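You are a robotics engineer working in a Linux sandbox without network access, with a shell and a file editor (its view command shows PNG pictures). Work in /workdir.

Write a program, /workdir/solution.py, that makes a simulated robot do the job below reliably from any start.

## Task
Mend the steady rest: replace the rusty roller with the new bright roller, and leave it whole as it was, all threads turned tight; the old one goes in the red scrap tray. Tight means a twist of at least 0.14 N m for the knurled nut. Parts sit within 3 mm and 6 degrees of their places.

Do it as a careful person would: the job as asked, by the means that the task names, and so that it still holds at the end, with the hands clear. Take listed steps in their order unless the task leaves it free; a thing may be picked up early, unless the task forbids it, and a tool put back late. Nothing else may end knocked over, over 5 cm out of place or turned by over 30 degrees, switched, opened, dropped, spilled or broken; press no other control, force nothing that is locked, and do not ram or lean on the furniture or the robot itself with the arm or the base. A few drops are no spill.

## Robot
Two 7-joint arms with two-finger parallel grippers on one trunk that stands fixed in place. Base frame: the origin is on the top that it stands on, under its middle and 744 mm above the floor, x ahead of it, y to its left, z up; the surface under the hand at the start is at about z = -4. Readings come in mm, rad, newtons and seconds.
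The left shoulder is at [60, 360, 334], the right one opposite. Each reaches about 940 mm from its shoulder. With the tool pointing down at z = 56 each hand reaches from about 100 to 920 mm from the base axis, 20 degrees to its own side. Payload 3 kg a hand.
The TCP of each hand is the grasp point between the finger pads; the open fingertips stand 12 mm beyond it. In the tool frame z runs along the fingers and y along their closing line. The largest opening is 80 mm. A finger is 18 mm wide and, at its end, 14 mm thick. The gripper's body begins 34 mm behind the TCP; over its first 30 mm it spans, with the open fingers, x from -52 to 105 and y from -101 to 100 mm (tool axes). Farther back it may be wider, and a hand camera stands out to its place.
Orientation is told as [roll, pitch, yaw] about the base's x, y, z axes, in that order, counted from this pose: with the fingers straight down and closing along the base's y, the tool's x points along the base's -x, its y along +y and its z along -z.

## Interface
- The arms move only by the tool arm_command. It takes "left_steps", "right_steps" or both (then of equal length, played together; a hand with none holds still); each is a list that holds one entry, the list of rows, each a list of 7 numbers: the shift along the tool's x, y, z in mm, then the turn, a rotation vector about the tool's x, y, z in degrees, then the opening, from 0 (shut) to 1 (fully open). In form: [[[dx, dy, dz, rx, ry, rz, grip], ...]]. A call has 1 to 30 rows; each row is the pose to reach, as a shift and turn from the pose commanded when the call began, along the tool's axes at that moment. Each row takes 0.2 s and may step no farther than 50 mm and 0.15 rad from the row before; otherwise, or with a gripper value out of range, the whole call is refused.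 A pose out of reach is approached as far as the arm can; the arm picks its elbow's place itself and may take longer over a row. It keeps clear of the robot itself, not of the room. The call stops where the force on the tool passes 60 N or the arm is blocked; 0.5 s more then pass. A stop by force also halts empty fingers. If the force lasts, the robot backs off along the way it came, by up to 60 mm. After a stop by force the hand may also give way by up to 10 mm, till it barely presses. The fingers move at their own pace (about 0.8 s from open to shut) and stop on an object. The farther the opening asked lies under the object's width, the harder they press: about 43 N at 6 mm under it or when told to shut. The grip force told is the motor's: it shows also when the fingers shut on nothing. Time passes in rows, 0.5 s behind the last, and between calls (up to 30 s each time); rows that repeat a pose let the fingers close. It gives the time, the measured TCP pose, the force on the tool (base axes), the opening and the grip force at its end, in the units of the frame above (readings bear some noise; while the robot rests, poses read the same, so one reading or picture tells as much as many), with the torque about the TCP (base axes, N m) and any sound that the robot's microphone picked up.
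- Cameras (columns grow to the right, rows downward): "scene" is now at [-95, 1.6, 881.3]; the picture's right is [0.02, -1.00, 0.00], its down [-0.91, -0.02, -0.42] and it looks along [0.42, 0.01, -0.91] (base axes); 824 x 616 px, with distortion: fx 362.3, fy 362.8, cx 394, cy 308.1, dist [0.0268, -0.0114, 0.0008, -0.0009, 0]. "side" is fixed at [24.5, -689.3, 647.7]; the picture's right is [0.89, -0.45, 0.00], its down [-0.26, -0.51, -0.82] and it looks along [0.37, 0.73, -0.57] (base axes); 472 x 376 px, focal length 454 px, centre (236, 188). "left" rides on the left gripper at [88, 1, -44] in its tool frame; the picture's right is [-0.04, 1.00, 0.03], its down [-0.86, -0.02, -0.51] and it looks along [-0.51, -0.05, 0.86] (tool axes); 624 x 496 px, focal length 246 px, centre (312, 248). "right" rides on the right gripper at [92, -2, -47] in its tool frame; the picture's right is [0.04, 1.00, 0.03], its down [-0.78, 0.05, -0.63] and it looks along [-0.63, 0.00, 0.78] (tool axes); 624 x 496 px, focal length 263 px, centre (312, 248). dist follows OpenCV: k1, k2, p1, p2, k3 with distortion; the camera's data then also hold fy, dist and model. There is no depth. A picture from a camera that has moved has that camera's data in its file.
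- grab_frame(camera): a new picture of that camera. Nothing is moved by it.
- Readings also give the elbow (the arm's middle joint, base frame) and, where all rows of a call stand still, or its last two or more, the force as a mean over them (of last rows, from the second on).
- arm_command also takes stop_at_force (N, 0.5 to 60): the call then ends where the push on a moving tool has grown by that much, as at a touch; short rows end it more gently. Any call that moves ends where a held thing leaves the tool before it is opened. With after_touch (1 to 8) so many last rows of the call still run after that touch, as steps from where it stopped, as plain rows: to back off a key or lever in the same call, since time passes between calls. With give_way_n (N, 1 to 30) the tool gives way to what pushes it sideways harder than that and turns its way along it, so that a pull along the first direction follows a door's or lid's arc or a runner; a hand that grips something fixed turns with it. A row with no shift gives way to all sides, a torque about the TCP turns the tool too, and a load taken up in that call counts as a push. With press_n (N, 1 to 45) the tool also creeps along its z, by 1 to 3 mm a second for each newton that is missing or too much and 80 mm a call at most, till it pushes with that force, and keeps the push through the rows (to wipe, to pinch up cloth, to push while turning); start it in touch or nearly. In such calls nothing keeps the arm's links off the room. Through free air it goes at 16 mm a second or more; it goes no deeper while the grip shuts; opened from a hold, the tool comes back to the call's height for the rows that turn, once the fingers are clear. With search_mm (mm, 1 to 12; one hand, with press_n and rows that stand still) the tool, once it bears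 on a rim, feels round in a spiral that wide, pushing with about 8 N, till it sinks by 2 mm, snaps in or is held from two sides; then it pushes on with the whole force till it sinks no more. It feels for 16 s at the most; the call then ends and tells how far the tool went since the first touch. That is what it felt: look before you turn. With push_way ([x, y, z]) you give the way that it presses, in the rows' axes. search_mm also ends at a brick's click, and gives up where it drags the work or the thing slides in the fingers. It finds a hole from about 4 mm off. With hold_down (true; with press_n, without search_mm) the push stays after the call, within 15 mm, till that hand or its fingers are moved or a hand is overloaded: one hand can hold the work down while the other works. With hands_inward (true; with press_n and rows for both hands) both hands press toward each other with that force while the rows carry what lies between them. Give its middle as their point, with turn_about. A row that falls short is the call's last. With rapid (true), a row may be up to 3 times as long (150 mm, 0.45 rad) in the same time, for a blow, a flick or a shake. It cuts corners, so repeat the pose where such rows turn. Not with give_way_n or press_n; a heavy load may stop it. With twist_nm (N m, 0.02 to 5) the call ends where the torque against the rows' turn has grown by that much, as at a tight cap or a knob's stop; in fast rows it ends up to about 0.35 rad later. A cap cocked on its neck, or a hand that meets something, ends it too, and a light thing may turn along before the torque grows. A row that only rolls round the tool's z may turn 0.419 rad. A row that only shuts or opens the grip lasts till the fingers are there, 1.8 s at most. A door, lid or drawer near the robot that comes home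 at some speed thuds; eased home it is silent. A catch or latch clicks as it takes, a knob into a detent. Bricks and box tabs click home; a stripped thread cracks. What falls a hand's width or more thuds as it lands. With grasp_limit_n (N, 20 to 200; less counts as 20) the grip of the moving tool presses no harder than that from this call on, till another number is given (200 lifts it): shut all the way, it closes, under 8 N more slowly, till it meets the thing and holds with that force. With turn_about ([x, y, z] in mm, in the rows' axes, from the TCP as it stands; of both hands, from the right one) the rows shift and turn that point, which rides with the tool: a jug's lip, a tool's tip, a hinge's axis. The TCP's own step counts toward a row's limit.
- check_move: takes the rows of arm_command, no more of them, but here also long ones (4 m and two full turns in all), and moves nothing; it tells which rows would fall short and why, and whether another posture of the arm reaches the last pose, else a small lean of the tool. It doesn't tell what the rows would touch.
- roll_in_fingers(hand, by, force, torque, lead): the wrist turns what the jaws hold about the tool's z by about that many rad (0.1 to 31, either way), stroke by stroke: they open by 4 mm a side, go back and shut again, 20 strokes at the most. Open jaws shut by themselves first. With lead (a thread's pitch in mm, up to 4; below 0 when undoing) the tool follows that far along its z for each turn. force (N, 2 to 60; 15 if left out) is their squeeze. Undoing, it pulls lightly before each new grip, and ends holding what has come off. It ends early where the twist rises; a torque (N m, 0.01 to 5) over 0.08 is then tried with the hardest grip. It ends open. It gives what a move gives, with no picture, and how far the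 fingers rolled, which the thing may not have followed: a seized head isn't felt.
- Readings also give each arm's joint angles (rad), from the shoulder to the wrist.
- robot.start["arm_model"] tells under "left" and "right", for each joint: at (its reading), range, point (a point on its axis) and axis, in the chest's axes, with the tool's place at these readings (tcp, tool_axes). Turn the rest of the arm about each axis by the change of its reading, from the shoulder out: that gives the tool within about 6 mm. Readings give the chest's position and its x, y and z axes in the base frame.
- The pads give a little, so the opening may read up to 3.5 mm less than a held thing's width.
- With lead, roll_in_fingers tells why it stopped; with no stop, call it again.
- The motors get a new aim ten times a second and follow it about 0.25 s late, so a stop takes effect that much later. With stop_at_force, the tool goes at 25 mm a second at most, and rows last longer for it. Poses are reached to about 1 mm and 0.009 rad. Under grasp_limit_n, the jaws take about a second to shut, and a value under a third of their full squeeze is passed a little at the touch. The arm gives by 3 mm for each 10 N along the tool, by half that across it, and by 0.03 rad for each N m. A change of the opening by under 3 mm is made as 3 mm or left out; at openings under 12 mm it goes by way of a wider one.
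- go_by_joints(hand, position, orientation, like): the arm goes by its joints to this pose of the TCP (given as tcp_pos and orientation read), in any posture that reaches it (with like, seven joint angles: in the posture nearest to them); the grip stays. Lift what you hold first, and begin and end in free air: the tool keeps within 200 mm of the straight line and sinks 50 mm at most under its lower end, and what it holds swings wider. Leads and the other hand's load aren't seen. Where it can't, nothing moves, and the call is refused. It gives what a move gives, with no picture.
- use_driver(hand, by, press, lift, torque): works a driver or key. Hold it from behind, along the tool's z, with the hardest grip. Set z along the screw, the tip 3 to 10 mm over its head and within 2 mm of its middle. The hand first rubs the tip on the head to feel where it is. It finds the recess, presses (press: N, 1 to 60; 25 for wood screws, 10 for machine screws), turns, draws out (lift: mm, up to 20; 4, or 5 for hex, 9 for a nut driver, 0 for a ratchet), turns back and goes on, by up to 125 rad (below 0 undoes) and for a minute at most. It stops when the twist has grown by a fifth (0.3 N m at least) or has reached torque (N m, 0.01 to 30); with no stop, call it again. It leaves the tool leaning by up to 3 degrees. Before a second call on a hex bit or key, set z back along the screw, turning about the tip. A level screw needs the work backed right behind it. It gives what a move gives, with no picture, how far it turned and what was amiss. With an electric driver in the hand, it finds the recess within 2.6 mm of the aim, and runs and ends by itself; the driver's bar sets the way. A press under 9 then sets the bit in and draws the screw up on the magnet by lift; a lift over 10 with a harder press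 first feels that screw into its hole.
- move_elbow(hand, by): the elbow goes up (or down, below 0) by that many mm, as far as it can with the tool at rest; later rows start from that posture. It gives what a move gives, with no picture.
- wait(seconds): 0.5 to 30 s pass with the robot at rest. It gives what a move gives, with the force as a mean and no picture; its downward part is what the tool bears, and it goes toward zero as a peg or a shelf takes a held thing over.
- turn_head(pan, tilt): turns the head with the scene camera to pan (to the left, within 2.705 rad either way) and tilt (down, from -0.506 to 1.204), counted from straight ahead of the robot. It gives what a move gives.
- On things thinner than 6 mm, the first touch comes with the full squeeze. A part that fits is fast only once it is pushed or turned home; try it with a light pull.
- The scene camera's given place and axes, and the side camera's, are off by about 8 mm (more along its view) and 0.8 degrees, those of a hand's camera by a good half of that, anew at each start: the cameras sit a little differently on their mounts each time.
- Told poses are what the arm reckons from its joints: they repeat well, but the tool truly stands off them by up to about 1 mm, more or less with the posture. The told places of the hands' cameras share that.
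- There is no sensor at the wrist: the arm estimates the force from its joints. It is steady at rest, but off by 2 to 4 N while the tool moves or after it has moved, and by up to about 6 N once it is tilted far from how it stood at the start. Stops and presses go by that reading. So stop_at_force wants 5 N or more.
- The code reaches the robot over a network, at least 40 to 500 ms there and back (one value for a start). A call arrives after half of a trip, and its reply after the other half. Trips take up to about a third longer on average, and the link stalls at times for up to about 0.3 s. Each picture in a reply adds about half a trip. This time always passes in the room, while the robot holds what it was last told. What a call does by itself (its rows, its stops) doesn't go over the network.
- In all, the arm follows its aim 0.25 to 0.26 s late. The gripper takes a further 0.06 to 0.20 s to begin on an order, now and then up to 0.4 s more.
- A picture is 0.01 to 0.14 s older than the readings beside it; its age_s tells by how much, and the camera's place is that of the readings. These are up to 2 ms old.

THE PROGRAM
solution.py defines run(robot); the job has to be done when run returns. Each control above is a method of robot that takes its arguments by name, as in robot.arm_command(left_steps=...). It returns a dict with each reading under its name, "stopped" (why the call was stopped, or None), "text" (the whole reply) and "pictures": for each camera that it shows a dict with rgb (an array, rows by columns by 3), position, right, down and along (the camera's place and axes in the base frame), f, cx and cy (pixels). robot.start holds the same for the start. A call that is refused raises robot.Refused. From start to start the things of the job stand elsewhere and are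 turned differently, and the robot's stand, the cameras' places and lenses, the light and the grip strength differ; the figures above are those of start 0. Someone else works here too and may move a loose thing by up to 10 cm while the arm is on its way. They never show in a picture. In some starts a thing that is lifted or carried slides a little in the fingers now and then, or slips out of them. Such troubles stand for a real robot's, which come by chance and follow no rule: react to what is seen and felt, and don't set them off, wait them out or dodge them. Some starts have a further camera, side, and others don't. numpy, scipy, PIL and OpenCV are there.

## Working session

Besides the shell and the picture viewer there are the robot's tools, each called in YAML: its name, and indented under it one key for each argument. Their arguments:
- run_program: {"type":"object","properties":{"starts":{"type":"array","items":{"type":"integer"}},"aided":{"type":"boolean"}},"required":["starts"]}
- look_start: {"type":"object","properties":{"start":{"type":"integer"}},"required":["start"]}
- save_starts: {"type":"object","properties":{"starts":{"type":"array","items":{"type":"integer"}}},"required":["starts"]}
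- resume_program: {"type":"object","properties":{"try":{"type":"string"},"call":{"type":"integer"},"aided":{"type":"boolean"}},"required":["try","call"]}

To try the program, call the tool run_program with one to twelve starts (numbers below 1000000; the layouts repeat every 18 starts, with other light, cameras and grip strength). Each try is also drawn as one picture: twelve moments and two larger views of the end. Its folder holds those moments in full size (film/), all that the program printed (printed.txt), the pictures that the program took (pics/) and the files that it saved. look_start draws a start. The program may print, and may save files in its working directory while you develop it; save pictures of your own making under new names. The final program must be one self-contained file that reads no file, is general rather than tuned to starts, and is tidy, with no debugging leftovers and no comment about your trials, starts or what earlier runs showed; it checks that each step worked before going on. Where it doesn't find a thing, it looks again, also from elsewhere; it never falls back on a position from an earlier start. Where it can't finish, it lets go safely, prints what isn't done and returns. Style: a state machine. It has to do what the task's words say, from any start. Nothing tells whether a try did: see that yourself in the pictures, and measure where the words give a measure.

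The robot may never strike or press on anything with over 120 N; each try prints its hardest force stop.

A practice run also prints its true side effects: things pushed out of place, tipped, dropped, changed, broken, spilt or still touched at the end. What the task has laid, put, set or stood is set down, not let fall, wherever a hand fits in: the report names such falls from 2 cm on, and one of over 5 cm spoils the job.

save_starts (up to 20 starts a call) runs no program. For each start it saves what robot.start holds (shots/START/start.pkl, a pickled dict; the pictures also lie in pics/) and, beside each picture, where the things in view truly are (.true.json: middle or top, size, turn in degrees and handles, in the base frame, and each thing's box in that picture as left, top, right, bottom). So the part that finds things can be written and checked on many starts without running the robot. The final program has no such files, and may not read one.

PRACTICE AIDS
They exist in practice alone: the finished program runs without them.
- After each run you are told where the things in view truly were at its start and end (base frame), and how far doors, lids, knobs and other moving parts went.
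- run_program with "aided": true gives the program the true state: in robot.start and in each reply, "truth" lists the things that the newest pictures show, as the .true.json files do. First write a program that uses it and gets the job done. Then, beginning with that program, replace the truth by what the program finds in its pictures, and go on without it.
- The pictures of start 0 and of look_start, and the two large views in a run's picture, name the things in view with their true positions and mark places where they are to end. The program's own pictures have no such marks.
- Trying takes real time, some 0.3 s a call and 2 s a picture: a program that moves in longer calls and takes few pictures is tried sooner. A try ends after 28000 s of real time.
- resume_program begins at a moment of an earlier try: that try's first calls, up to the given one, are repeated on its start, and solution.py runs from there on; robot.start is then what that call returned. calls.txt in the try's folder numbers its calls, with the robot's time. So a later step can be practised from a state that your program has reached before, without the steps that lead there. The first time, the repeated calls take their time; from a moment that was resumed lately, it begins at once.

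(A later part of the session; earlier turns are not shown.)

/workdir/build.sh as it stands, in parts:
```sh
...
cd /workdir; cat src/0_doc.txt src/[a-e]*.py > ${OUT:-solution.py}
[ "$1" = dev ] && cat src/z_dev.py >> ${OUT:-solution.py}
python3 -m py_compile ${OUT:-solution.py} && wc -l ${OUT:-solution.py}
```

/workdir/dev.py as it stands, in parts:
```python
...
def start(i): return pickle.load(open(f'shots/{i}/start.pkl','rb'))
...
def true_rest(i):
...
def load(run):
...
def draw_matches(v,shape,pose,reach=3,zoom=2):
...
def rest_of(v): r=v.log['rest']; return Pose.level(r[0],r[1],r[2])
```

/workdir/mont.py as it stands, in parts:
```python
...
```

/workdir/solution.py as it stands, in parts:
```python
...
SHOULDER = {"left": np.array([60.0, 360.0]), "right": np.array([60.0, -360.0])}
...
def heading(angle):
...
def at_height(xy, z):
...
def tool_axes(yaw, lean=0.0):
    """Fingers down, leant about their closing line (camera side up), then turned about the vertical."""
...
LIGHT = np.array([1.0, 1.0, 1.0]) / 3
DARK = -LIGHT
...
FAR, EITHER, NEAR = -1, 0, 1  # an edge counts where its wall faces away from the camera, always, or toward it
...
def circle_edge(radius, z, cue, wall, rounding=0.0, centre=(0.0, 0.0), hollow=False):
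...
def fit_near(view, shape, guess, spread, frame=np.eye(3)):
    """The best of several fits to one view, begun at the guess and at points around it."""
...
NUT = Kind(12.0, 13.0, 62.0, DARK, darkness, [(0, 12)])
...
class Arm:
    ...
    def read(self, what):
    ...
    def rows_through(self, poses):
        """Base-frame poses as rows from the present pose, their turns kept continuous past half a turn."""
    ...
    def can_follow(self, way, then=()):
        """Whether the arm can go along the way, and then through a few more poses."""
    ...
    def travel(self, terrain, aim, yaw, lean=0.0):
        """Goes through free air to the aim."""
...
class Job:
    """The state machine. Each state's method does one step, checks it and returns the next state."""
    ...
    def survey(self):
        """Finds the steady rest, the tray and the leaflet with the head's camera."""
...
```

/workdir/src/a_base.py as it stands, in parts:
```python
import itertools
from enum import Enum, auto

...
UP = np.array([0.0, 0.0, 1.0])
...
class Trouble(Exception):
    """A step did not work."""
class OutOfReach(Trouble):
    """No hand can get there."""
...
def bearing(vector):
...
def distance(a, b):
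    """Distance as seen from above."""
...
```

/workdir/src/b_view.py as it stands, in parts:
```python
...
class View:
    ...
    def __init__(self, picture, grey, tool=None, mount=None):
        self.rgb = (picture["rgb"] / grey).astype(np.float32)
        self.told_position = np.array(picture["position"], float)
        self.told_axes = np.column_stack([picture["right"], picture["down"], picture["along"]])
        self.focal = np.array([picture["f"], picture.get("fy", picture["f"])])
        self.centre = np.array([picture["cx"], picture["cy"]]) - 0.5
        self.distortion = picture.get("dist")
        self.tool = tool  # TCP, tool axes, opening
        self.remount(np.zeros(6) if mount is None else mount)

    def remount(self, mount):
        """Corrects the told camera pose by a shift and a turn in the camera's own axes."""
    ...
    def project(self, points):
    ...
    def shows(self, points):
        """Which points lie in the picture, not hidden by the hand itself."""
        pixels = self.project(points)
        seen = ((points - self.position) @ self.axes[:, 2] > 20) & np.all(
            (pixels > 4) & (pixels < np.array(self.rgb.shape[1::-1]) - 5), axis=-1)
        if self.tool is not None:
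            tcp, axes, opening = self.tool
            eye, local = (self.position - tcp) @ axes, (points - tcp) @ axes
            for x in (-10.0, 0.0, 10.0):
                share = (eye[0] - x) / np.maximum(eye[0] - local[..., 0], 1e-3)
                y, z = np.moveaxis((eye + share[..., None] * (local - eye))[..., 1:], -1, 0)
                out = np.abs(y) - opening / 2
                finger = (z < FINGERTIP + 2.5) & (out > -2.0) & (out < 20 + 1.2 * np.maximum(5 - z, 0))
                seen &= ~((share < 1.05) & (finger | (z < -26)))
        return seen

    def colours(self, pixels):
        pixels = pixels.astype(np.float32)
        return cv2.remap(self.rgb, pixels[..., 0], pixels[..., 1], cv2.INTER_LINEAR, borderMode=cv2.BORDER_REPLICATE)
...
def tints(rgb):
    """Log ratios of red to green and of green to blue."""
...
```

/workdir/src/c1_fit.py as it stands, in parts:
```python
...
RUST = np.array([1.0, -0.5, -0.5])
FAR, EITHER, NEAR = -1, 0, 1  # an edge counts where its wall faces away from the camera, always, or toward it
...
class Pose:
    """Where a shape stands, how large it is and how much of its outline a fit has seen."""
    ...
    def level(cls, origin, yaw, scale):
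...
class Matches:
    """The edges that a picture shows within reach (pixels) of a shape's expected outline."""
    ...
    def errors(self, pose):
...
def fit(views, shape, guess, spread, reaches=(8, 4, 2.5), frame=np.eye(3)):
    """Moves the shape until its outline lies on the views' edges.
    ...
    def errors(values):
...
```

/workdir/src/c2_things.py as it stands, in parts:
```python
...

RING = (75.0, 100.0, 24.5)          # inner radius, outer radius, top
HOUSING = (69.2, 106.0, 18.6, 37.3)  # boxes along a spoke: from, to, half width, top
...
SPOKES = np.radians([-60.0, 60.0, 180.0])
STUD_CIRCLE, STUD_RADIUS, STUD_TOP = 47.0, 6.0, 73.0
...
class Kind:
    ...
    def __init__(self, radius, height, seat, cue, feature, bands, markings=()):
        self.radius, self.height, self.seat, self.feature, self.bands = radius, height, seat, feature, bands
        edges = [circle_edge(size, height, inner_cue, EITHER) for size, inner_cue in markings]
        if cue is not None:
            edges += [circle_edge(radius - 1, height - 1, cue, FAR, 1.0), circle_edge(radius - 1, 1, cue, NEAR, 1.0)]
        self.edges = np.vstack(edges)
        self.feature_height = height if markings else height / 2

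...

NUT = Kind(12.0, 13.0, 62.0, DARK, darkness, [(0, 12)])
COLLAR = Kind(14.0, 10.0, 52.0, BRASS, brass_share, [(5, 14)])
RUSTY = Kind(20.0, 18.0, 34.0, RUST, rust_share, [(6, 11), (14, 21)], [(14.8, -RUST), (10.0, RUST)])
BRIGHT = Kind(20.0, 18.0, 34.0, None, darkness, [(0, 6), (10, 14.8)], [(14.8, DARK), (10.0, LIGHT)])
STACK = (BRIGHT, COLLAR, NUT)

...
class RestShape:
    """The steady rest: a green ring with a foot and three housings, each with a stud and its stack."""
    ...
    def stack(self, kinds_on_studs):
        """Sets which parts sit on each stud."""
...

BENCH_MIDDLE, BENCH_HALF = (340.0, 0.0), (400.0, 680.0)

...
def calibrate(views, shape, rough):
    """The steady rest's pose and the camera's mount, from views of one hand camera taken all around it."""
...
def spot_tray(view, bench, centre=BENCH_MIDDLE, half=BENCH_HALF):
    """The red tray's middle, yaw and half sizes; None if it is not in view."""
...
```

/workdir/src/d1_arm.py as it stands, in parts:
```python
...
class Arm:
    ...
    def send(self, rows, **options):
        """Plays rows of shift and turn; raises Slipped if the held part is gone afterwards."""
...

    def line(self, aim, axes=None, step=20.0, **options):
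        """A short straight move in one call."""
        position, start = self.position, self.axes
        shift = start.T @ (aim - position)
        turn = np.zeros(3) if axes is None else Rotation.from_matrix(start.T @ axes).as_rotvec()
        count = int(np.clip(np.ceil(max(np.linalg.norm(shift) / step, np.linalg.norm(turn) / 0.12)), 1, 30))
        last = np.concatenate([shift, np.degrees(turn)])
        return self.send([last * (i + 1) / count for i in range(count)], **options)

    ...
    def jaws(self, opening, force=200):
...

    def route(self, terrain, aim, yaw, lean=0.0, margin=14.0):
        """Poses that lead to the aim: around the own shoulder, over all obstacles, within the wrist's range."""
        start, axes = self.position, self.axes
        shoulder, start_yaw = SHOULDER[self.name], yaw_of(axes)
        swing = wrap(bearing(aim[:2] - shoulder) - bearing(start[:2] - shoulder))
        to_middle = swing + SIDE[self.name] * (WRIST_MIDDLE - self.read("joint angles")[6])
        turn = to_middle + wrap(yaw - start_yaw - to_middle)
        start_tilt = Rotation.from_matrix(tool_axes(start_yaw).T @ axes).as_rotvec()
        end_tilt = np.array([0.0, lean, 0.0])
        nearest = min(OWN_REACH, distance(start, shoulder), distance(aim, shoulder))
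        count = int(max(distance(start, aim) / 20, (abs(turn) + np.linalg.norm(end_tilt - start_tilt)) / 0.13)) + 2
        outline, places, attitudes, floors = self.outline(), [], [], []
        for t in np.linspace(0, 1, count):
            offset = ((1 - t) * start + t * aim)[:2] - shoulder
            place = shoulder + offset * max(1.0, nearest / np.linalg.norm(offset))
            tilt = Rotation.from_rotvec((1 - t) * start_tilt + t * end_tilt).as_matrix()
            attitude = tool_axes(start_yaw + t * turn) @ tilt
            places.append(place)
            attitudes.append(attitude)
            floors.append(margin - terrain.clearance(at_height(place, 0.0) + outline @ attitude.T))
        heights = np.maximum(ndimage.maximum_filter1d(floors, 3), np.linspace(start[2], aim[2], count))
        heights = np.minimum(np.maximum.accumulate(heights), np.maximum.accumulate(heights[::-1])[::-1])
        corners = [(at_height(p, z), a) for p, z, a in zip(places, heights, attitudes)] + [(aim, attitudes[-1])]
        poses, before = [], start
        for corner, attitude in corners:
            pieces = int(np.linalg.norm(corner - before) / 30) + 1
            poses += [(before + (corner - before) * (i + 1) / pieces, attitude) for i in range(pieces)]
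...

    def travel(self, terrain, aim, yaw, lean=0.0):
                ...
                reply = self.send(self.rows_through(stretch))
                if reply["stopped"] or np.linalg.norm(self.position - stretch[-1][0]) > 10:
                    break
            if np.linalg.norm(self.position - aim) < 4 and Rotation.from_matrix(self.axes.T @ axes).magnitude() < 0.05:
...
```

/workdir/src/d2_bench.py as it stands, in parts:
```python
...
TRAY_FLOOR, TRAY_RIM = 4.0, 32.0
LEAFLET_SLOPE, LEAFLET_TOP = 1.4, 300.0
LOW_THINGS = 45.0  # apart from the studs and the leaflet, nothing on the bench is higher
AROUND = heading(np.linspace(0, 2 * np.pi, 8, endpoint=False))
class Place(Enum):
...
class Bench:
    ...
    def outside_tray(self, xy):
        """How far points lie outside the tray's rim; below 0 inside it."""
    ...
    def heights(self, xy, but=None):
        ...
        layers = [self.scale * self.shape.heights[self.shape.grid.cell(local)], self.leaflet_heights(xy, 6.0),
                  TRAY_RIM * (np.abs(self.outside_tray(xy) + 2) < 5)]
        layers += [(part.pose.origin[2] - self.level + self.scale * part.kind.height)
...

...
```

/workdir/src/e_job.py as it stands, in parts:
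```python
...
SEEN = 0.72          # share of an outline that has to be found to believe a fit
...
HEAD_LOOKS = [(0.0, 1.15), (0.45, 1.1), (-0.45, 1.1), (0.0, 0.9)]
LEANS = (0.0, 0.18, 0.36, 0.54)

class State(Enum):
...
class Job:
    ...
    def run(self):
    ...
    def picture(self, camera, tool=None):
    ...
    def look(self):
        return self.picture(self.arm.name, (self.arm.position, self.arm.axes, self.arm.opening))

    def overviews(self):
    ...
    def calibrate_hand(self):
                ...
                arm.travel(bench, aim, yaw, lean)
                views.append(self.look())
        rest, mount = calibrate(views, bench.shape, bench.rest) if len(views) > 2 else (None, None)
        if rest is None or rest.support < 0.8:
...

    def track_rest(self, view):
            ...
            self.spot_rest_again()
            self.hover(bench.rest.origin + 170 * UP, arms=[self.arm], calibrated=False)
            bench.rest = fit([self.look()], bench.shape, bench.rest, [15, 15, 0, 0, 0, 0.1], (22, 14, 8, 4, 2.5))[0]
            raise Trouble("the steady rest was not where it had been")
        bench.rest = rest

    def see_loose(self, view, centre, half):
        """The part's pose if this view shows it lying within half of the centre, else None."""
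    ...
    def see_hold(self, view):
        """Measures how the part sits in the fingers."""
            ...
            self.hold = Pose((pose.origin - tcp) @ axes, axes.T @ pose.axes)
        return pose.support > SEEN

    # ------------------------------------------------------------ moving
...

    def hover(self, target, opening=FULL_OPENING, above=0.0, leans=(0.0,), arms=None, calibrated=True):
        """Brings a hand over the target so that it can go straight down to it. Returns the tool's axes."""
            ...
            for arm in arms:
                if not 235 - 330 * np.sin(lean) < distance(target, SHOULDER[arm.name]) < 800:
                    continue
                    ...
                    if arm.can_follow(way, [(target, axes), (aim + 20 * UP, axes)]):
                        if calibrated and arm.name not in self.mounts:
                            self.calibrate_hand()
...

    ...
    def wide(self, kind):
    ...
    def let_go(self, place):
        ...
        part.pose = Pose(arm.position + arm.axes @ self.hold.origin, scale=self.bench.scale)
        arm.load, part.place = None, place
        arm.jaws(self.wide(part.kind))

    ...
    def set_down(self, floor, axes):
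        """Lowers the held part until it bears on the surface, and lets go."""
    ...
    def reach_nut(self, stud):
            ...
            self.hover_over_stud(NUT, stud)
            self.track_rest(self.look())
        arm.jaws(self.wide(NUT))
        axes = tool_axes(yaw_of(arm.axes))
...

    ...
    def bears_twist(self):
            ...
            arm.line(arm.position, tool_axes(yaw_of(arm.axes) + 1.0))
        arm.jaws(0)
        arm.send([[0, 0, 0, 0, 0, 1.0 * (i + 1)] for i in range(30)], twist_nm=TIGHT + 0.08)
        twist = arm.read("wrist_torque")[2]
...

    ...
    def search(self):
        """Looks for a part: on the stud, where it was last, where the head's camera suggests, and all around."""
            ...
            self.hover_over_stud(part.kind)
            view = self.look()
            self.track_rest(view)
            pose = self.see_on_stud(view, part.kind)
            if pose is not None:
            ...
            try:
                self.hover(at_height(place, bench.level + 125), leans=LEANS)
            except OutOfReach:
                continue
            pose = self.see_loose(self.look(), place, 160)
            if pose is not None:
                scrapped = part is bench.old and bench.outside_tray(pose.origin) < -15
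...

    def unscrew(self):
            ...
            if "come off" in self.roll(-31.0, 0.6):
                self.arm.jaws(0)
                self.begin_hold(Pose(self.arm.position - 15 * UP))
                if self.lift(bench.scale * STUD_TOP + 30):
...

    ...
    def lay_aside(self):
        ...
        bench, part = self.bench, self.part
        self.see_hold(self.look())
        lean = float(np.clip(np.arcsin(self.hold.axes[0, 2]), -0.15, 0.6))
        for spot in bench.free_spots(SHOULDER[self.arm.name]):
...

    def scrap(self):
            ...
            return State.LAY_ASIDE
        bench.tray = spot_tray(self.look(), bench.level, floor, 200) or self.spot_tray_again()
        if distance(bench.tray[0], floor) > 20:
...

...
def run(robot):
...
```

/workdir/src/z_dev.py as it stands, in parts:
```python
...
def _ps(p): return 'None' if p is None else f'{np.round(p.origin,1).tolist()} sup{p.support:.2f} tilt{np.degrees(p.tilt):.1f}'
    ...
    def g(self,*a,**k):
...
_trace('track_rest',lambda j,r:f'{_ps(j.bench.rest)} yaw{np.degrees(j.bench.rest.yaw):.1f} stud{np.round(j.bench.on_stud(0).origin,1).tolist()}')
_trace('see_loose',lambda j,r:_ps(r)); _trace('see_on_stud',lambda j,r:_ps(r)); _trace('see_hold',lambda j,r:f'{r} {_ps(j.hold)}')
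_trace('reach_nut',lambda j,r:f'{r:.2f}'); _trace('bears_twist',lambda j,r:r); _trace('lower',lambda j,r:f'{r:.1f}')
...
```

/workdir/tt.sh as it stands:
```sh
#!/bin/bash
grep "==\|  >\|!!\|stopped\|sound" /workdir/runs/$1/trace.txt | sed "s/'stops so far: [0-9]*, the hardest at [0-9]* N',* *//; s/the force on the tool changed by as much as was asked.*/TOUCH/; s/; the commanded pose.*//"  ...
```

View /workdir/my/m.png

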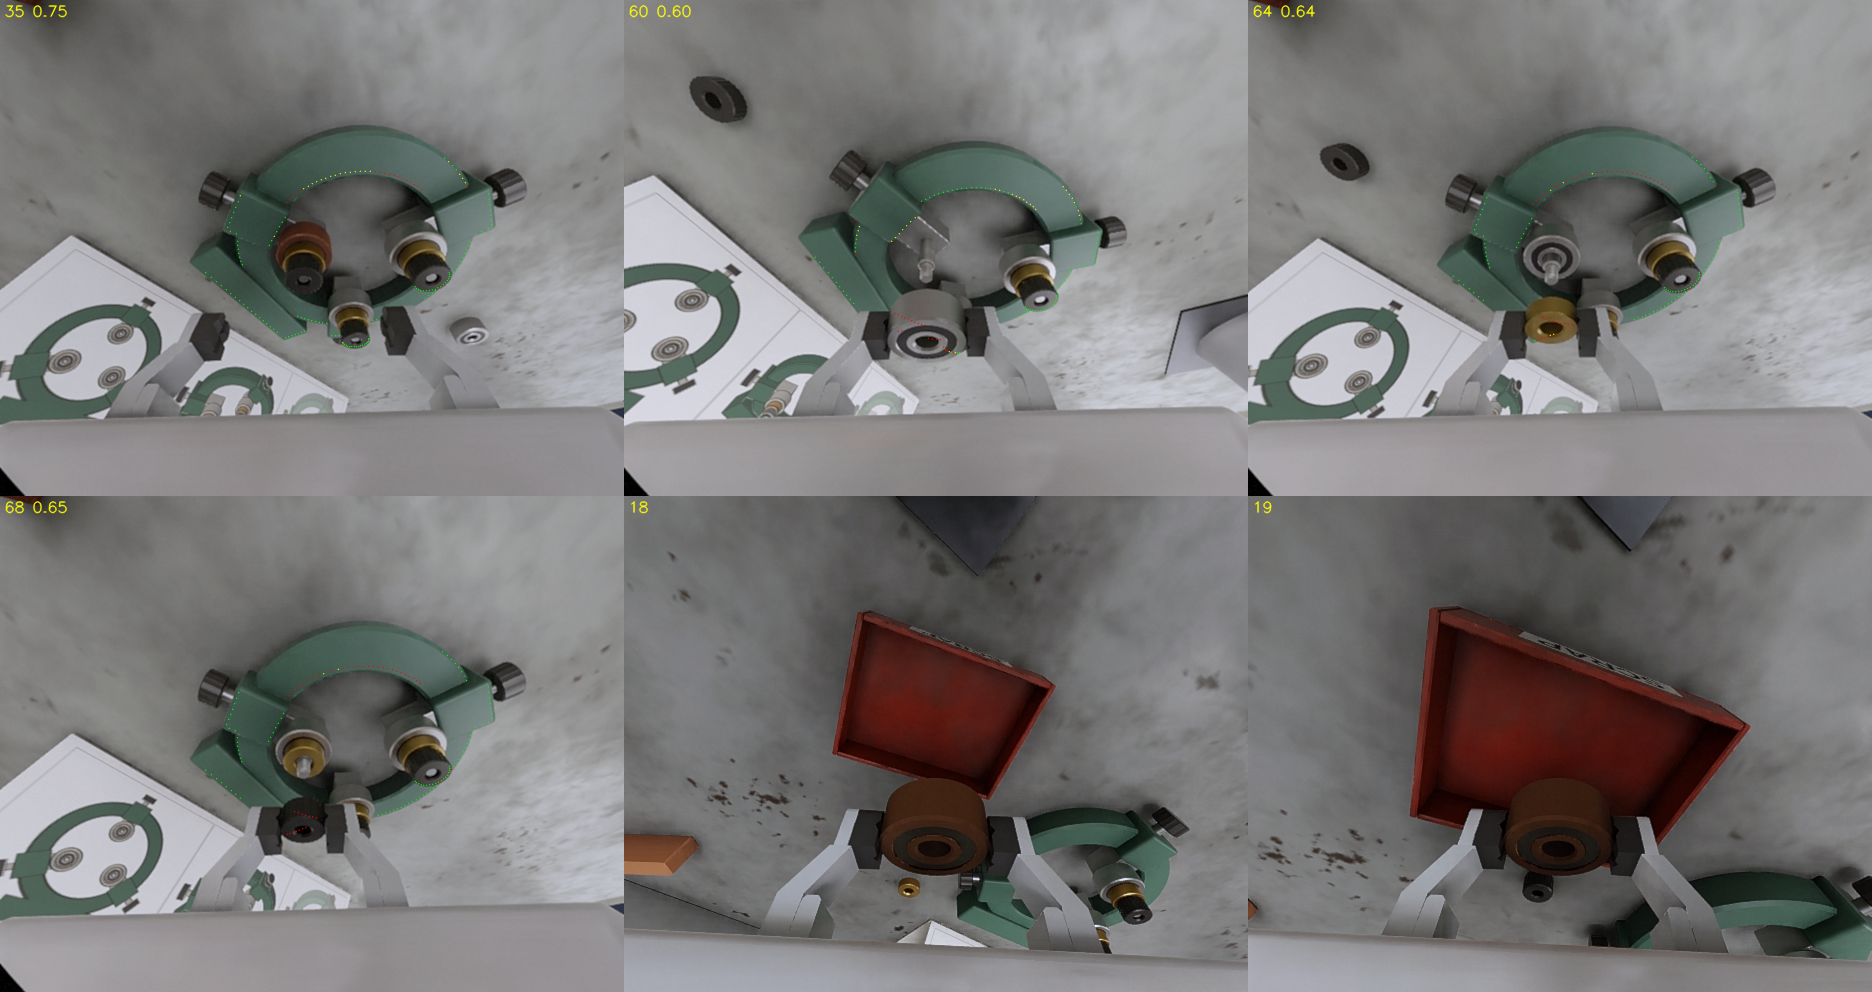

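```bash
cd /workdir
cat > t9.py <<'EOF'
from dev import *
S=RestShape()
for run in['013_start1','013_start0','013_start2','012_start6','012_start11']:
    V=load(run); C=[v for v in V if v.tag in('calibrate_hand','cal') and v.cam=='right'][-5:]
    tr=true_rest(int(run.split('start')[1])); f,m=calibrate(C,S,Pose.level(tr[:3],tr[3],tr[4]))
    print(run,f.origin.round(1),tr.round(2),round(f.scale,3),round(f.support,2))
    X=[v for v in V if v.tag in('reach_nut','search') and v.cam=='right' and v.tool[0][2]>90 and distance(v.tool[0],f.origin)<60][:2]
    for v in X: v.remount(m)
    for v in C+X:
        M=Matches(v,S,f,4); e=-M.errors(f); P=M.points; r=np.hypot(P[:,0],P[:,1])
        G=dict(outer=abs(r-99)+abs(P[:,2]-23.5)<.01,inner=abs(r-76)+abs(P[:,2]-23.5)<.01,foot=abs(P[:,2]-27.8)<.01,hous=abs(P[:,2]-35.3)<.01,nut=P[:,2]>60)
        print('   ',v.tag[:6],' '.join(f'{k}:{np.median(e[g]):+.1f}±{e[g].std():.1f}({g.sum()})' for k,g in G.items() if g.sum()>3))
EOF
python3 t9.py; python3 - <<'EOF'
import os; os.chdir('/workdir')
from dev import *
V=load('013_start1'); S=RestShape(); v=V[35]
r=fit([v],S,rest_of(V[35]),[3,3,0,0,0,.03],(12,6,4,2.5))[0]
im=draw_matches(v,S,r,4,5); cv2.imwrite('my/m.png',im[560:1500,1050:2600,::-1])
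EOF
```

```text
013_start1 [355.8  56.1  -3.1] [ 3.550e+02  5.533e+01 -3.000e+00 -1.900e-01  9.500e-01] 0.947 0.95
    calibr outer:-0.0±0.3(93) foot:-0.0±0.2(32) hous:+0.1±0.3(20) nut:+0.2±0.6(55)
    calibr outer:-0.0±0.3(92) foot:-0.2±0.1(32) hous:+0.2±0.3(33) nut:+0.1±0.9(55)
    calibr outer:-0.2±0.5(86) foot:+0.2±0.2(18) hous:-0.1±0.5(26) nut:+0.1±1.2(52)
    calibr outer:-0.0±0.4(92) foot:-0.2±0.2(32) hous:+0.2±0.4(28) nut:+0.3±1.1(49)
    calibr outer:-0.1±0.4(91) foot:-0.0±0.1(25) hous:+0.2±0.4(30) nut:+0.0±1.2(54)
    reach_ outer:+0.2±0.5(40) inner:+3.9±0.4(20) foot:+0.1±0.1(25) hous:+0.1±0.6(29) nut:+0.4±1.5(48)
    reach_ outer:+0.1±0.5(47) inner:+3.6±0.4(20) foot:-0.0±0.2(16) hous:+0.0±0.8(28) nut:-0.0±1.8(30)
013_start0 [327.3  43.1  -3.7] [ 3.28e+02  4.30e+01 -4.00e+00  5.00e-02  1.07e+00] 1.072 0.95
    calibr outer:-0.1±0.2(69) foot:-0.3±0.1(32) hous:-0.1±0.2(20) nut:+0.2±0.7(59)
    calibr outer:+0.1±0.4(92) foot:-0.1±0.2(26) hous:-0.0±0.3(32) nut:+0.2±1.1(55)
    calibr outer:-0.0±0.4(70) foot:+0.0±0.2(9) hous:-0.0±0.5(16) nut:+0.1±0.6(59)
    calibr outer:-0.1±0.5(91) foot:-0.4±0.1(19) hous:-0.1±0.3(30) nut:+0.1±0.7(58)
    calibr outer:+0.1±0.6(73) foot:-0.1±0.2(25) hous:+0.4±0.3(20) nut:+0.4±0.9(52)
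    reach_ outer:-0.5±0.6(44) foot:-0.2±0.1(25) hous:-0.7±1.0(21) nut:+0.7±1.4(41)
    reach_ outer:-0.1±0.6(49) foot:-0.2±0.1(19) hous:-0.8±1.1(19) nut:+0.6±1.6(34)
013_start2 [257.7   1.   -6.8] [ 2.5733e+02  1.0000e+00 -7.0000e+00  3.0000e-02  1.0600e+00] 1.069 0.95
    calibr outer:+0.0±0.3(63) foot:+0.1±0.3(32) hous:-0.0±0.3(20) nut:+0.4±1.0(64)
    calibr outer:-0.2±0.4(93) foot:+0.2±0.3(32) hous:-0.1±0.4(32) nut:+0.4±0.7(57)
    calibr outer:-0.1±0.5(75) foot:+0.3±0.2(5) hous:-0.3±0.5(14) nut:+0.3±0.8(50)
    calibr outer:-0.4±0.6(90) foot:-0.0±0.2(21) hous:-0.1±0.3(33) nut:+0.3±0.9(56)
    calibr outer:-0.2±0.6(70) foot:-0.1±0.3(22) hous:-0.1±0.3(20) nut:+0.2±0.6(60)
    reach_ outer:+0.3±0.9(51) inner:+3.9±0.3(5) foot:+0.5±0.4(25) hous:-0.9±1.0(29) nut:+1.1±1.0(40)
    reach_ outer:+0.1±1.0(54) inner:+4.1±0.2(5) foot:+0.5±0.4(20) hous:-0.6±1.2(26) nut:+0.5±1.1(24)
012_start6 [285.2  94.9  -5.1] [284.67  94.67  -5.     0.     1.02] 1.026 0.95
    cal outer:-0.0±0.4(79) foot:-0.0±0.2(32) hous:+0.2±0.4(20) nut:-0.1±0.5(58)
    cal outer:-0.1±0.4(94) foot:-0.1±0.2(31) hous:-0.0±0.3(29) nut:+0.2±0.8(54)
    cal outer:-0.1±0.6(79) foot:+0.1±0.8(8) hous:+0.2±0.5(15) nut:+0.3±1.0(46)
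    cal outer:-0.1±0.4(92) foot:-0.0±0.2(32) hous:+0.1±0.4(30) nut:-0.2±0.8(58)
    cal outer:-0.1±0.5(79) foot:+0.1±0.3(25) hous:+0.3±0.4(20) nut:+0.1±0.6(55)
012_start11 [233.9  79.5  -3.9] [ 2.3467e+02  7.9330e+01 -3.0000e+00  1.4000e-01  1.0400e+00] 1.04 0.94
    cal outer:-0.1±0.3(78) foot:-0.2±0.2(32) hous:-0.1±0.4(20) nut:+0.3±0.9(65)
    cal outer:+0.1±0.4(92) foot:-0.0±0.1(25) hous:+0.2±0.3(36) nut:+0.6±0.9(57)
    cal outer:-0.3±0.5(80) foot:+0.3±0.3(8) hous:-0.1±0.5(18) nut:+0.1±1.2(53)
    cal outer:+0.1±0.4(94) foot:-0.3±0.2(31) hous:+0.1±0.3(35) nut:+0.2±0.9(57)
    cal outer:-0.1±0.6(79) foot:-0.3±0.2(25) hous:+0.2±0.2(20) nut:+0.0±0.9(54)
```

View /workdir/my/m.png

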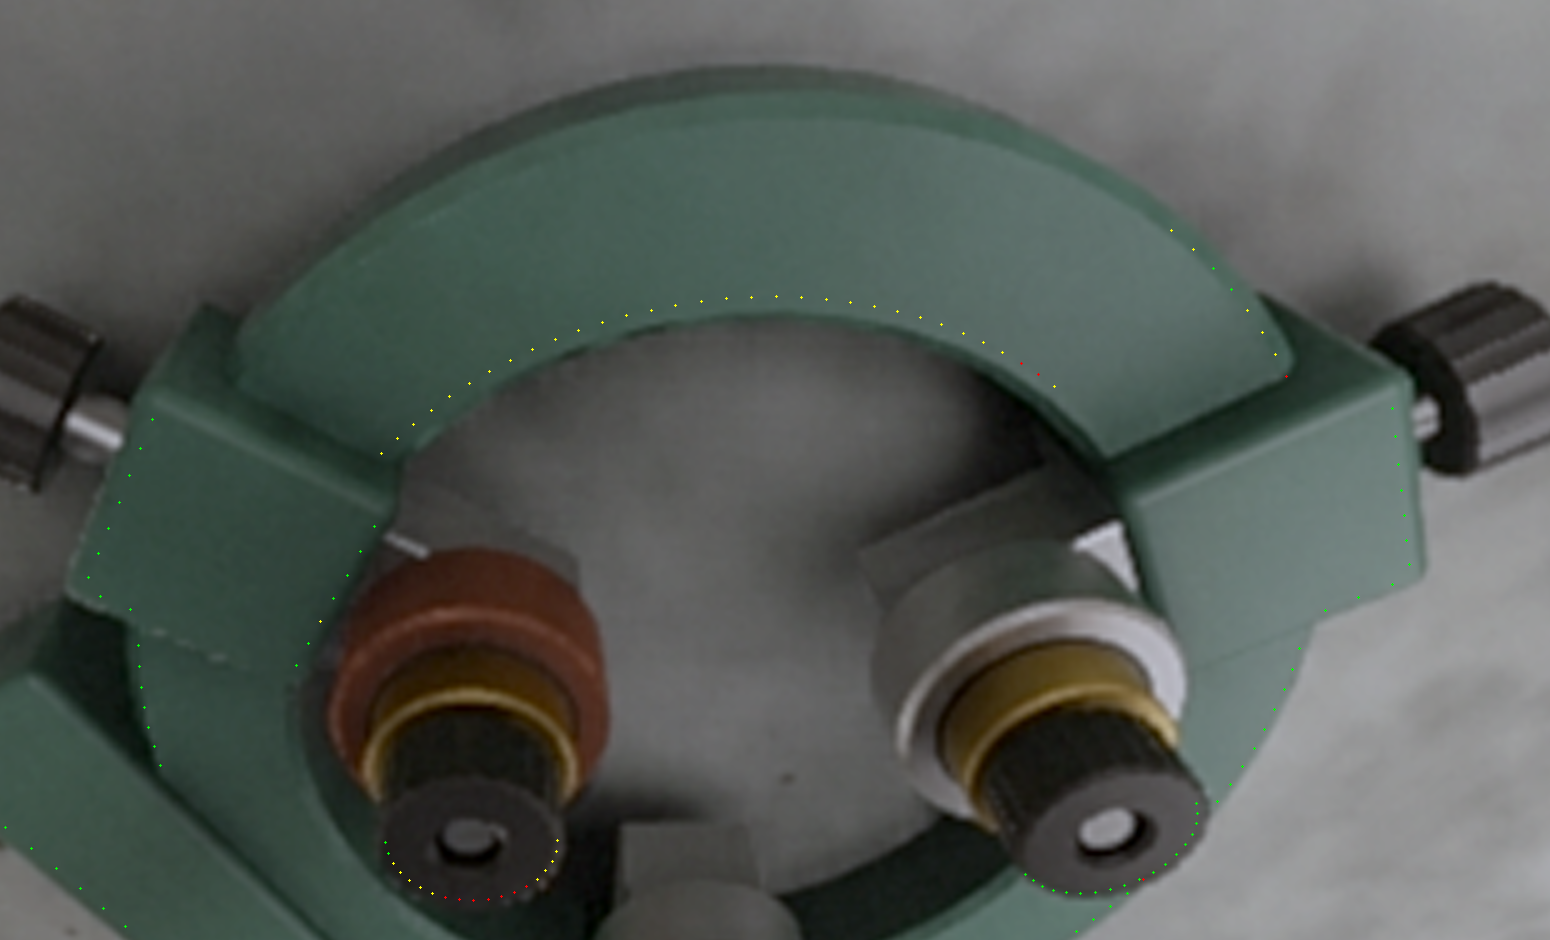

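```bash
cd /workdir && cat > t10.py <<'EOF'
from dev import *
class Sh:
    def __init__(s,e): s.edges=e
    def in_sight(s,p,eye): return np.ones(len(p),bool)
for run in['013_start1','013_start0','013_start2']:
    V=load(run)
    for k,v in enumerate(V):
        if v.log['part'] in('nut',) and v.tag in('lay_aside','fit','pick_up') and v.cam!='scene':
            s=v.log['rest'][2]; tcp,ax,op=v.tool
            if v.tag=='pick_up': p=fit_near(v,NUT,Pose(at_height(tcp,v.log['rest'][0][2]),scale=s),[4,4])
            else: p=fit_near(v,NUT,Pose(tcp+14*ax[:,2],scale=s),[2,.7,5,0,.1],ax)
            out=[]
            for e in[circle_edge(11.3,13,LIGHT,NEAR),circle_edge(4.5,13,DARK,NEAR),circle_edge(4.5,13,DARK,FAR),circle_edge(4.2,12.2,DARK,FAR),circle_edge(11,12,DARK,FAR,1),circle_edge(11,1,DARK,NEAR,1)]:
                M=Matches(v,Sh(e),p,4); er=-M.errors(p); out.append(f'{np.median(er):+.1f}±{er.std():.1f}({len(er)}/{M.expected})')
            print(run,k,v.tag,((p.origin-tcp)@ax).round(1),round(p.support,2),round(np.degrees(p.tilt),1),*out)
EOF
python3 t10.py
cat src/0_doc.txt src/[a-e]*.py > solution.py; cat >> solution.py <<'EOF'

def run(robot):
    j=Job(robot); j.survey(); a=j.arm; sh=SHOULDER['right']; b=0.28
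    a.travel(j.bench,at_height(sh+340*heading(b),120),b)
    print(a.read('joint angles'))
    for lean in(0,.18,.36,.54,.7):
        row=[]
        for d in(120,145,170,195,220,245):
            ax=tool_axes(b,lean)
            row.append(f'{d}:'+''.join('x.'[a.can_follow([(at_height(sh+340*heading(b),z),ax),(at_height(sh+d*heading(b),z),ax)])] for z in(20,65,150)))
        print(lean,*row)
    print(robot.check_move(right_steps=[[[*map(float,r),1] for r in a.rows_through([(at_height(sh+130*heading(b),150),tool_axes(b,.36))])]])['text'])
EOF
```

```text
013_start1 46 lay_aside [-1.4 -0.  13.1] 1.0 3.1 +1.6±0.9(10/11) +1.8±0.6(17/17) +0.5±1.2(18/18) -0.2±1.4(18/18) -0.0±0.3(11/11) -0.1±0.2(12/12)
013_start1 66 pick_up [-0.6 -0.2 76.9] 1.0 0.0 +1.5±0.2(10/16) +0.6±0.5(17/17) -1.3±0.5(18/18) -0.5±0.5(18/18) -0.6±0.1(18/18) -0.5±0.0(16/16)
013_start1 67 pick_up [-0.2  0.3 14.1] 1.0 0.0 +0.1±1.3(15/16) +0.7±0.7(17/17) -2.1±1.5(18/18) -0.4±1.3(18/18) -0.4±0.3(19/19) -0.3±0.1(16/16)
013_start1 68 fit [ 0.8  0.5 14.3] 0.88 4.1 +1.4±0.5(7/12) +2.0±1.5(17/17) -1.5±1.3(18/18) -0.5±1.4(18/18) -0.1±0.3(12/12) -0.2±0.5(10/13)
013_start0 12 lay_aside [-1.4 -0.1 15.2] 1.0 1.1 +0.6±1.8(11/12) +1.4±0.6(17/17) -2.1±2.1(18/18) -0.3±0.2(18/18) -0.1±0.2(12/12) -0.1±0.3(15/15)
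013_start2 36 lay_aside [-1.6 -0.1 14.4] 0.92 0.3 -0.2±2.0(10/12) +1.2±0.4(17/17) +1.6±1.5(18/18) -0.2±0.3(16/18) -0.0±0.1(12/12) -0.1±0.9(14/14)
```

run_program:
  starts: [2]
  aided: true

```text
start 2: the program ran to its end; ended at 33 s after 97 calls; force stops 0; side effects: none; picture: runs/014_start2/film.png
truly, at the start (base frame, mm): bright roller middle [207.0, 0.0, 39.0], turned -88.0 degrees; thrust collar middle [207.0, 0.0, 54.0], turned -88.0 degrees; bright roller middle [164.0, 143.0, 3.0], turned 95.0 degrees; thrust collar middle [284.0, -42.0, 54.0], turned -88.0 degrees; bright roller middle [281.0, 45.0, 39.0], turned -88.0 degrees; thrust collar middle [281.0, 45.0, 54.0], turned -88.0 degrees; knurled nut middle [207.0, 0.0, 67.0], turned -88.0 degrees; knurled nut middle [284.0, -42.0, 68.0], turned 100.0 degrees; knurled nut middle [281.0, 45.0, 67.0], turned -88.0 degrees; rusty roller middle [284.0, -42.0, 39.0], turned -88.0 degrees; red scrap tray top [218.0, -314.0, -2.0], turned -90.0 degrees; leaflet middle [563.0, 1.0, 126.0], turned -84.0 degrees; oilstone middle [571.0, -456.0, 4.0], turned -49.0 degrees; steady rest middle [254.0, 1.0, 32.0], turned -88.0 degrees; marker pen middle [505.0, 399.0, 2.0], turned -95.0 degrees; red scrap tray middle [218.0, -314.0, 9.0], turned -90.0 degrees
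truly, at the end (base frame, mm): bright roller middle [207.0, 0.0, 39.0], turned -88.0 degrees; thrust collar middle [207.0, 0.0, 54.0], turned -88.0 degrees; bright roller middle [164.0, 143.0, 3.0], turned 95.0 degrees; thrust collar middle [284.0, -42.0, 54.0], turned -88.0 degrees; bright roller middle [281.0, 45.0, 39.0], turned -88.0 degrees; thrust collar middle [281.0, 45.0, 54.0], turned -88.0 degrees; knurled nut middle [207.0, 0.0, 67.0], turned -88.0 degrees; knurled nut middle [284.0, -42.0, 68.0], turned 100.0 degrees; knurled nut middle [281.0, 45.0, 67.0], turned -88.0 degrees; rusty roller middle [284.0, -42.0, 39.0], turned -88.0 degrees; red scrap tray top [218.0, -314.0, -2.0], turned -90.0 degrees; red scrap tray middle [218.0, -314.0, 9.0], turned -90.0 degrees; oilstone middle [571.0, -456.0, 4.0], turned -49.0 degrees; steady rest middle [254.0, 1.0, 32.0], turned -88.0 degrees; leaflet middle [563.0, 1.0, 126.0], turned -84.0 degrees
[ 0.227 -0.127  0.056  2.911  0.026  0.36  -0.017]
0 120:xxx 145:xxx 170:xxx 195:xxx 220:.xx 245:..x
0.18 120:xxx 145:xxx 170:xxx 195:xxx 220:..x 245:...
0.36 120:xxx 145:xxx 170:xxx 195:... 220:... 245:...
0.54 120:xxx 145:x.. 170:... 195:... 220:... 245:...
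0.7 120:x.. 145:... 170:... 195:... 220:... 245:...
right hand would fall short: row 1 (row 1: the arm would meet the robot's body; short by 88.0 mm and 0.14 rad; no clear posture reaches the last pose from here; it does with the tool turned by [-0.07, 0.244, 0.0] rad about the base axes)
```

```bash
cd /workdir
cat > ed.py <<'EOF'
def rep(f,*pairs):
    f='/workdir/src/'+f; s=open(f).read()
    for a,b in zip(pairs[::2],pairs[1::2]):
        assert s.count(a)==1,(s.count(a),a)
        s=s.replace(a,b)
    open(f,'w').write(s)
def fn(f,name,new):
    """replace def/method `name` with new text ('' deletes)"""
    import re
    f='/workdir/src/'+f; s=open(f).read()
    m=re.search(r'^( *)def '+name+r'\(',s,re.M); ind=len(m.group(1))
    e=re.compile(r'^ {0,%d}\S'%ind,re.M).search(s,s.index('\n',m.start())+1)
    end=e.start() if e else len(s); old=s[m.start():end]; tail=old[len(old.rstrip('\n')):]
    open(f,'w').write(s[:m.start()]+(new.strip('\n')+tail if new else '')+s[end:])
EOF
python3 - <<'EOF'
from ed import *
rep('c2_things.py','RING = (75.0,','RING = (72.8,',
'''edges = [circle_edge(size, height, inner_cue, EITHER) for size, inner_cue in markings]''','''edges = [circle_edge(*marking) for marking in markings]''',
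'''self.feature_height = height if markings else height / 2''','''self.feature_height = height if len(bands) > 1 else height / 2''',
'''darkness, [(0, 12)])''','''darkness, [(0, 12)], [(11.8, 12.7, LIGHT, NEAR), (4.1, 12.1, DARK, FAR)])''',
'''[(6, 11), (14, 21)], [(14.8, -RUST), (10.0, RUST)])''','''[(6, 11), (14, 21)],
             [(14.8, 18.0, -RUST, EITHER), (10.0, 18.0, RUST, EITHER)])''',
'''[(0, 6), (10, 14.8)], [(14.8, DARK), (10.0, LIGHT)])''','''[(0, 6), (10, 14.8)],
              [(14.8, 18.0, DARK, EITHER), (10.0, 18.0, LIGHT, EITHER)])''',
'BENCH_MIDDLE, BENCH_HALF = (340.0, 0.0), (400.0, 680.0)','BENCH_MIDDLE, BENCH_HALF = (300.0, 0.0), (360.0, 620.0)')
rep('b_view.py','''        self.tool = tool  # TCP, tool axes, opening
''','''        self.tool = tool     # TCP, tool axes, opening
        self.loaded = False  # whether a held part hides what lies between the fingers
''','''            for x in (-10.0, 0.0, 10.0):
''','''            for x in (-10.0, 0.0, 10.0):
''','''                seen &= ~((share < 1.05) & (finger | (z < -26)))
''','''                seen &= ~((share < 1.05) & (finger | (z < -26)))
            for z in (-2.0, 5.0, 12.0, 19.0) if self.loaded else ():
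                crossing = eye + (z - eye[2]) / np.maximum(local[..., 2:] - eye[2], 1e-3) * (local - eye)
                seen &= np.linalg.norm(crossing[..., :2], axis=-1) > opening / 2 + 3
''')
rep('d1_arm.py','distance(start, aim) / 20,','distance(start, aim) / 15,','''/ 30) + 1''','''/ 17) + 1''',
'''                if reply["stopped"] or np.linalg.norm(self.position - stretch[-1][0]) > 10:
''','''                if "force" in (reply["stopped"] or ""):
                    raise Trouble(f"the {self.name} hand met something on its way")
                if reply["stopped"] or np.linalg.norm(self.position - stretch[-1][0]) > 10:
''','''    def route(self''','''    def grip(self):
        """Meets the part gently, then holds it firmly."""
        self.jaws(0, force=20)
        self.jaws(0)

    def route(self''','step=20.0','step=15.0')
rep('d2_bench.py','''LOW_THINGS =''','''WALL_BEHIND = 170.0  # there is free room up to this far behind the leaflet's lower edge
LOW_THINGS =''','''                  TRAY_RIM * (np.abs(self.outside_tray(xy) + 2) < 5)]''','''                  TRAY_RIM * (np.abs(self.outside_tray(xy) + 2) < 4),
                  1000.0 * (xy[..., 0] > self.leaflet[:, 0].mean() + WALL_BEHIND)]''')
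rep('e_job.py','LEANS = (0.0, 0.18, 0.36, 0.54)','LEANS = (0.0, 0.2, 0.33, 0.45, 0.57)',
'235 - 330 * np.sin(lean) <','245 - 180 * lean <',
'''        return self.picture(self.arm.name, (self.arm.position, self.arm.axes, self.arm.opening))
''','''        view = self.picture(self.arm.name, (self.arm.position, self.arm.axes, self.arm.opening))
        if self.arm.load:
            self.see_hold(view)
            view.loaded = True
        return view

    def look_down_on(self, place, arms=None):
        """A view from high above a place on the bench."""
        place = np.array(place[:2])
        for axis in SHOULDER.values():
            place = axis + (place - axis) * max(1.0, 240 / distance(place, axis))
        self.hover(at_height(place, self.bench.level + 140), leans=(0.3, 0.45, 0.0), arms=arms)
        return self.look()
''',
'''            self.hover(bench.rest.origin + 170 * UP, arms=[self.arm], calibrated=False)
            bench.rest = fit([self.look()], bench.shape, bench.rest, [15, 15, 0, 0, 0, 0.1], (22, 14, 8, 4, 2.5))[0]
''','''            view = self.look_down_on(bench.rest.origin, [self.arm])
            bench.rest = fit([view], bench.shape, bench.rest, [15, 15, 0, 0, 0, 0.1], (22, 14, 14, 8, 4, 2.5))[0]
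''',''', arms=None, calibrated=True)''',''', arms=None)''','if calibrated and arm.name','if arm.name',
'''                self.hover(at_height(place, bench.level + 125), leans=LEANS)
            except OutOfReach:
                continue
            pose = self.see_loose(self.look(), place, 160)
''','''                pose = self.see_loose(self.look_down_on(place), place, 160)
            except OutOfReach:
                continue
''','''                self.arm.jaws(0)
                was''','''                self.arm.grip()
                was''','''        arm.jaws(0)
        arm.send([[0, 0''','''        arm.grip()
        arm.send([[0, 0''','''        self.see_hold(self.look())
''','''        self.look()
''','''        view = self.look()
        self.track_rest(view)
        if not self.see_hold(view) or self.hold.tilt > 0.1:''','''        self.track_rest(self.look())
        if self.hold.support < SEEN or self.hold.tilt > 0.1:''','''        return pose.support > SEEN
''','''        self.hold.support = pose.support
''')
fn('e_job.py','scrap','''
    def hover_over_tray(self):
        """Hovers over the tray's middle, or else over its side away from the shoulder. Returns that place."""
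        bench = self.bench
        middle = bench.tray[0]
        line = middle + np.arange(0.0, 50.0, 2.0)[:, None] * heading(bearing(middle - SHOULDER[self.arm.name]))
        farthest = line[max(np.sum(bench.outside_tray(line) < -31) - 1, 0)]
        for lean, spot in itertools.product(LEANS, (middle, farthest)):
            floor = at_height(spot, bench.level + TRAY_FLOOR)
            with suppress(OutOfReach):
                return floor, self.hover(floor + (17 + 16 * lean) * UP, self.arm.opening + 8, 45, [lean])
        raise OutOfReach("the hand does not get into the tray")

    def scrap(self):
        """Sets the rusty roller down in the tray."""
        bench, part = self.bench, self.part
        expected = bench.tray[0]
        bench.tray = (spot_tray(self.look_down_on(expected), bench.level, expected, 220)
                      or self.spot("tray", lambda view: spot_tray(view, bench.level)))
        if distance(bench.tray[0], expected) > 25:
            raise Trouble("the tray has moved")
        try:
            floor, axes = self.hover_over_tray()
        except OutOfReach:
            self.arms.sort(key=lambda arm: arm is self.arm)
            self.setbacks += 3
            return State.LAY_ASIDE
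        view, points = self.look(), floor + at_height(20 * AROUND[None], 0.0)
        if np.any(view.shows(points) & (tints(view.colours(view.project(points)))[0] < 0.25)):
            raise Trouble("the tray is not under the hand")
        self.set_down(floor, axes)
        part.place = Place.LOST
        return State.CHOOSE
''')
fn('e_job.py','spot_tray_again','')
rep('e_job.py','''        arm.load, part.place = None, place
        arm.jaws(self.wide(part.kind))''','''        arm.load, part.place = None, place
        arm.jaws(arm.opening + 9)''')
rep('a_base.py','from enum import','from contextlib import suppress\nfrom enum import')
rep('z_dev.py',"f'{r} {_ps(j.hold)}'","_ps(j.hold)")
EOF
cat > t11.py <<'EOF'
from dev import *
import sys
S=RestShape(); S.stack([(),STACK,STACK])
for run in sys.argv[1:]:
    V=load(run)
    for k,v in enumerate(V):
        if v.tag=='reach_nut':
            r0=rest_of(v); r=fit([v],S,r0,[3,3,0,0,0,.03],(12,6,4,2.5))[0]; c=STUD_CIRCLE*heading(SPOKES[0])
            ps=[fit([v],NUT,Pose(r.place(at_height(c,h)),scale=r.scale),[.3,.3,3])[0] for h in np.arange(62,74,2.5)]
            print(run,k,'z%.0f'%v.tool[0][2],r.place(at_height(c,0.))[:2].round(1),'%.2f'%r.support,sorted({('%.2f'%p.support,round(float(p.origin[2]-r.place([0,0,62.])[2]),1)) for p in ps})[::-1][:3])
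EOF
./build.sh dev; python3 t11.py 013_start1 013_start0 013_start2
```

```text
1401 solution.py
013_start1 35 z105 [370.2  14.2] 0.95 [('0.50', 0.4), ('0.50', 0.3), ('0.49', 0.5)]
013_start1 36 z105 [370.3  14. ] 0.96 [('0.50', 0.5), ('0.50', 0.4), ('0.50', 0.3)]
013_start1 38 z104 [370.3  14.3] 0.97 [('0.50', 0.3), ('0.49', 0.6), ('0.49', 0.4)]
013_start1 39 z104 [370.3  14.2] 0.96 [('0.53', 0.6), ('0.51', 0.5), ('0.51', 0.3)]
013_start1 40 z67 [370.  14.] 0.87 [('0.72', 0.8), ('0.29', 8.8), ('0.26', 5.3)]
013_start1 41 z72 [369.8  13.6] 0.73 [('0.71', 4.1), ('0.59', 4.5), ('0.46', 4.8)]
013_start1 43 z104 [369.9  14.2] 0.96 [('0.74', 3.8), ('0.74', 3.7), ('0.72', 3.6)]
013_start1 44 z104 [370.   14.1] 0.94 [('0.72', 3.9), ('0.72', 3.8), ('0.29', -1.3)]
013_start1 45 z67 [370.3  14.1] 0.79 [('0.87', 3.7), ('0.85', 3.7), ('0.38', 5.2)]
013_start1 69 z72 [370.4  13.2] 0.84 [('0.66', 3.4), ('0.66', 3.3), ('0.46', 5.1)]
013_start1 70 z69 [370.4  13.6] 0.95 [('0.55', 1.6), ('0.48', 1.8), ('0.28', 10.6)]
013_start1 72 z104 [370.7  13.7] 0.96 [('0.53', -0.7), ('0.47', -0.3), ('0.47', -0.6)]
013_start1 73 z104 [370.6  13.7] 0.97 [('0.53', -0.1), ('0.46', -0.4), ('0.38', -0.6)]
013_start1 81 z104 [370.2  13.1] 0.99 [('0.43', 0.3), ('0.43', 0.0), ('0.41', -0.2)]
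013_start1 82 z104 [370.2  13.2] 0.97 [('0.44', 0.3), ('0.44', -0.0), ('0.41', -0.3)]
013_start1 84 z104 [370.   13.5] 0.96 [('0.46', 0.4), ('0.46', 0.2), ('0.43', 0.0)]
013_start1 85 z103 [370.1  13.4] 0.94 [('0.54', -0.3), ('0.54', -0.4), ('0.53', 0.1)]
013_start1 86 z67 [369.9  13.2] 0.91 [('0.68', -0.0), ('0.41', 0.4), ('0.38', 4.6)]
013_start1 88 z104 [370.2  13.2] 0.94 [('0.53', -0.4), ('0.50', -0.3), ('0.46', 0.0)]
013_start1 89 z104 [370.2  13.1] 0.96 [('0.56', -0.4), ('0.54', -0.3), ('0.46', -0.1)]
013_start1 90 z67 [369.9  13.4] 0.91 [('0.71', 0.0), ('0.69', 0.1), ('0.34', 4.5)]
013_start1 92 z104 [370.2  13.5] 0.97 [('0.53', -0.3), ('0.51', -0.2), ('0.49', 0.1)]
013_start1 93 z104 [370.2  13.5] 0.96 [('0.56', -0.4), ('0.51', -0.2), ('0.49', 0.2)]
013_start0 7 z112 [355.4   1.5] 0.85 [('0.83', 1.0), ('0.83', 0.9), ('0.28', 8.5)]
013_start0 8 z112 [355.4   1.5] 0.86 [('0.84', 0.9), ('0.81', 1.0), ('0.81', 0.9)]
013_start0 9 z78 [354.8   1.5] 0.76 [('0.72', 1.4), ('0.38', 2.0), ('0.25', 6.4)]
013_start0 10 z82 [355.1   1. ] 0.82 [('0.84', 5.2), ('0.84', 5.1), ('0.81', 5.2)]
013_start0 11 z85 [355.1   1.2] 0.77 [('0.84', 8.2), ('0.83', 8.3), ('0.83', 8.2)]
013_start2 7 z110 [284.3 -40.4] 0.76 [('0.74', 0.5), ('0.72', 0.5), ('0.29', 7.5)]
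013_start2 8 z110 [284.7 -40.7] 0.75 [('0.70', 0.3), ('0.67', 0.4), ('0.25', 7.5)]
013_start2 31 z109 [284.3 -40.7] 0.78 [('0.83', 0.4), ('0.52', 0.9), ('0.23', 7.5)]
013_start2 32 z109 [284.3 -40.8] 0.80 [('0.81', 0.4), ('0.43', 1.2), ('0.25', 7.6)]
013_start2 33 z73 [284.9 -40. ] 0.59 [('0.77', 1.0), ('0.74', 1.0), ('0.32', 7.9)]
013_start2 34 z77 [283.9 -41.8] 0.57 [('0.65', 5.1), ('0.64', 5.1), ('0.39', 6.8)]
013_start2 35 z82 [283.7 -42.1] 0.66 [('0.74', 8.4), ('0.70', 8.4), ('0.29', -1.1)]
```

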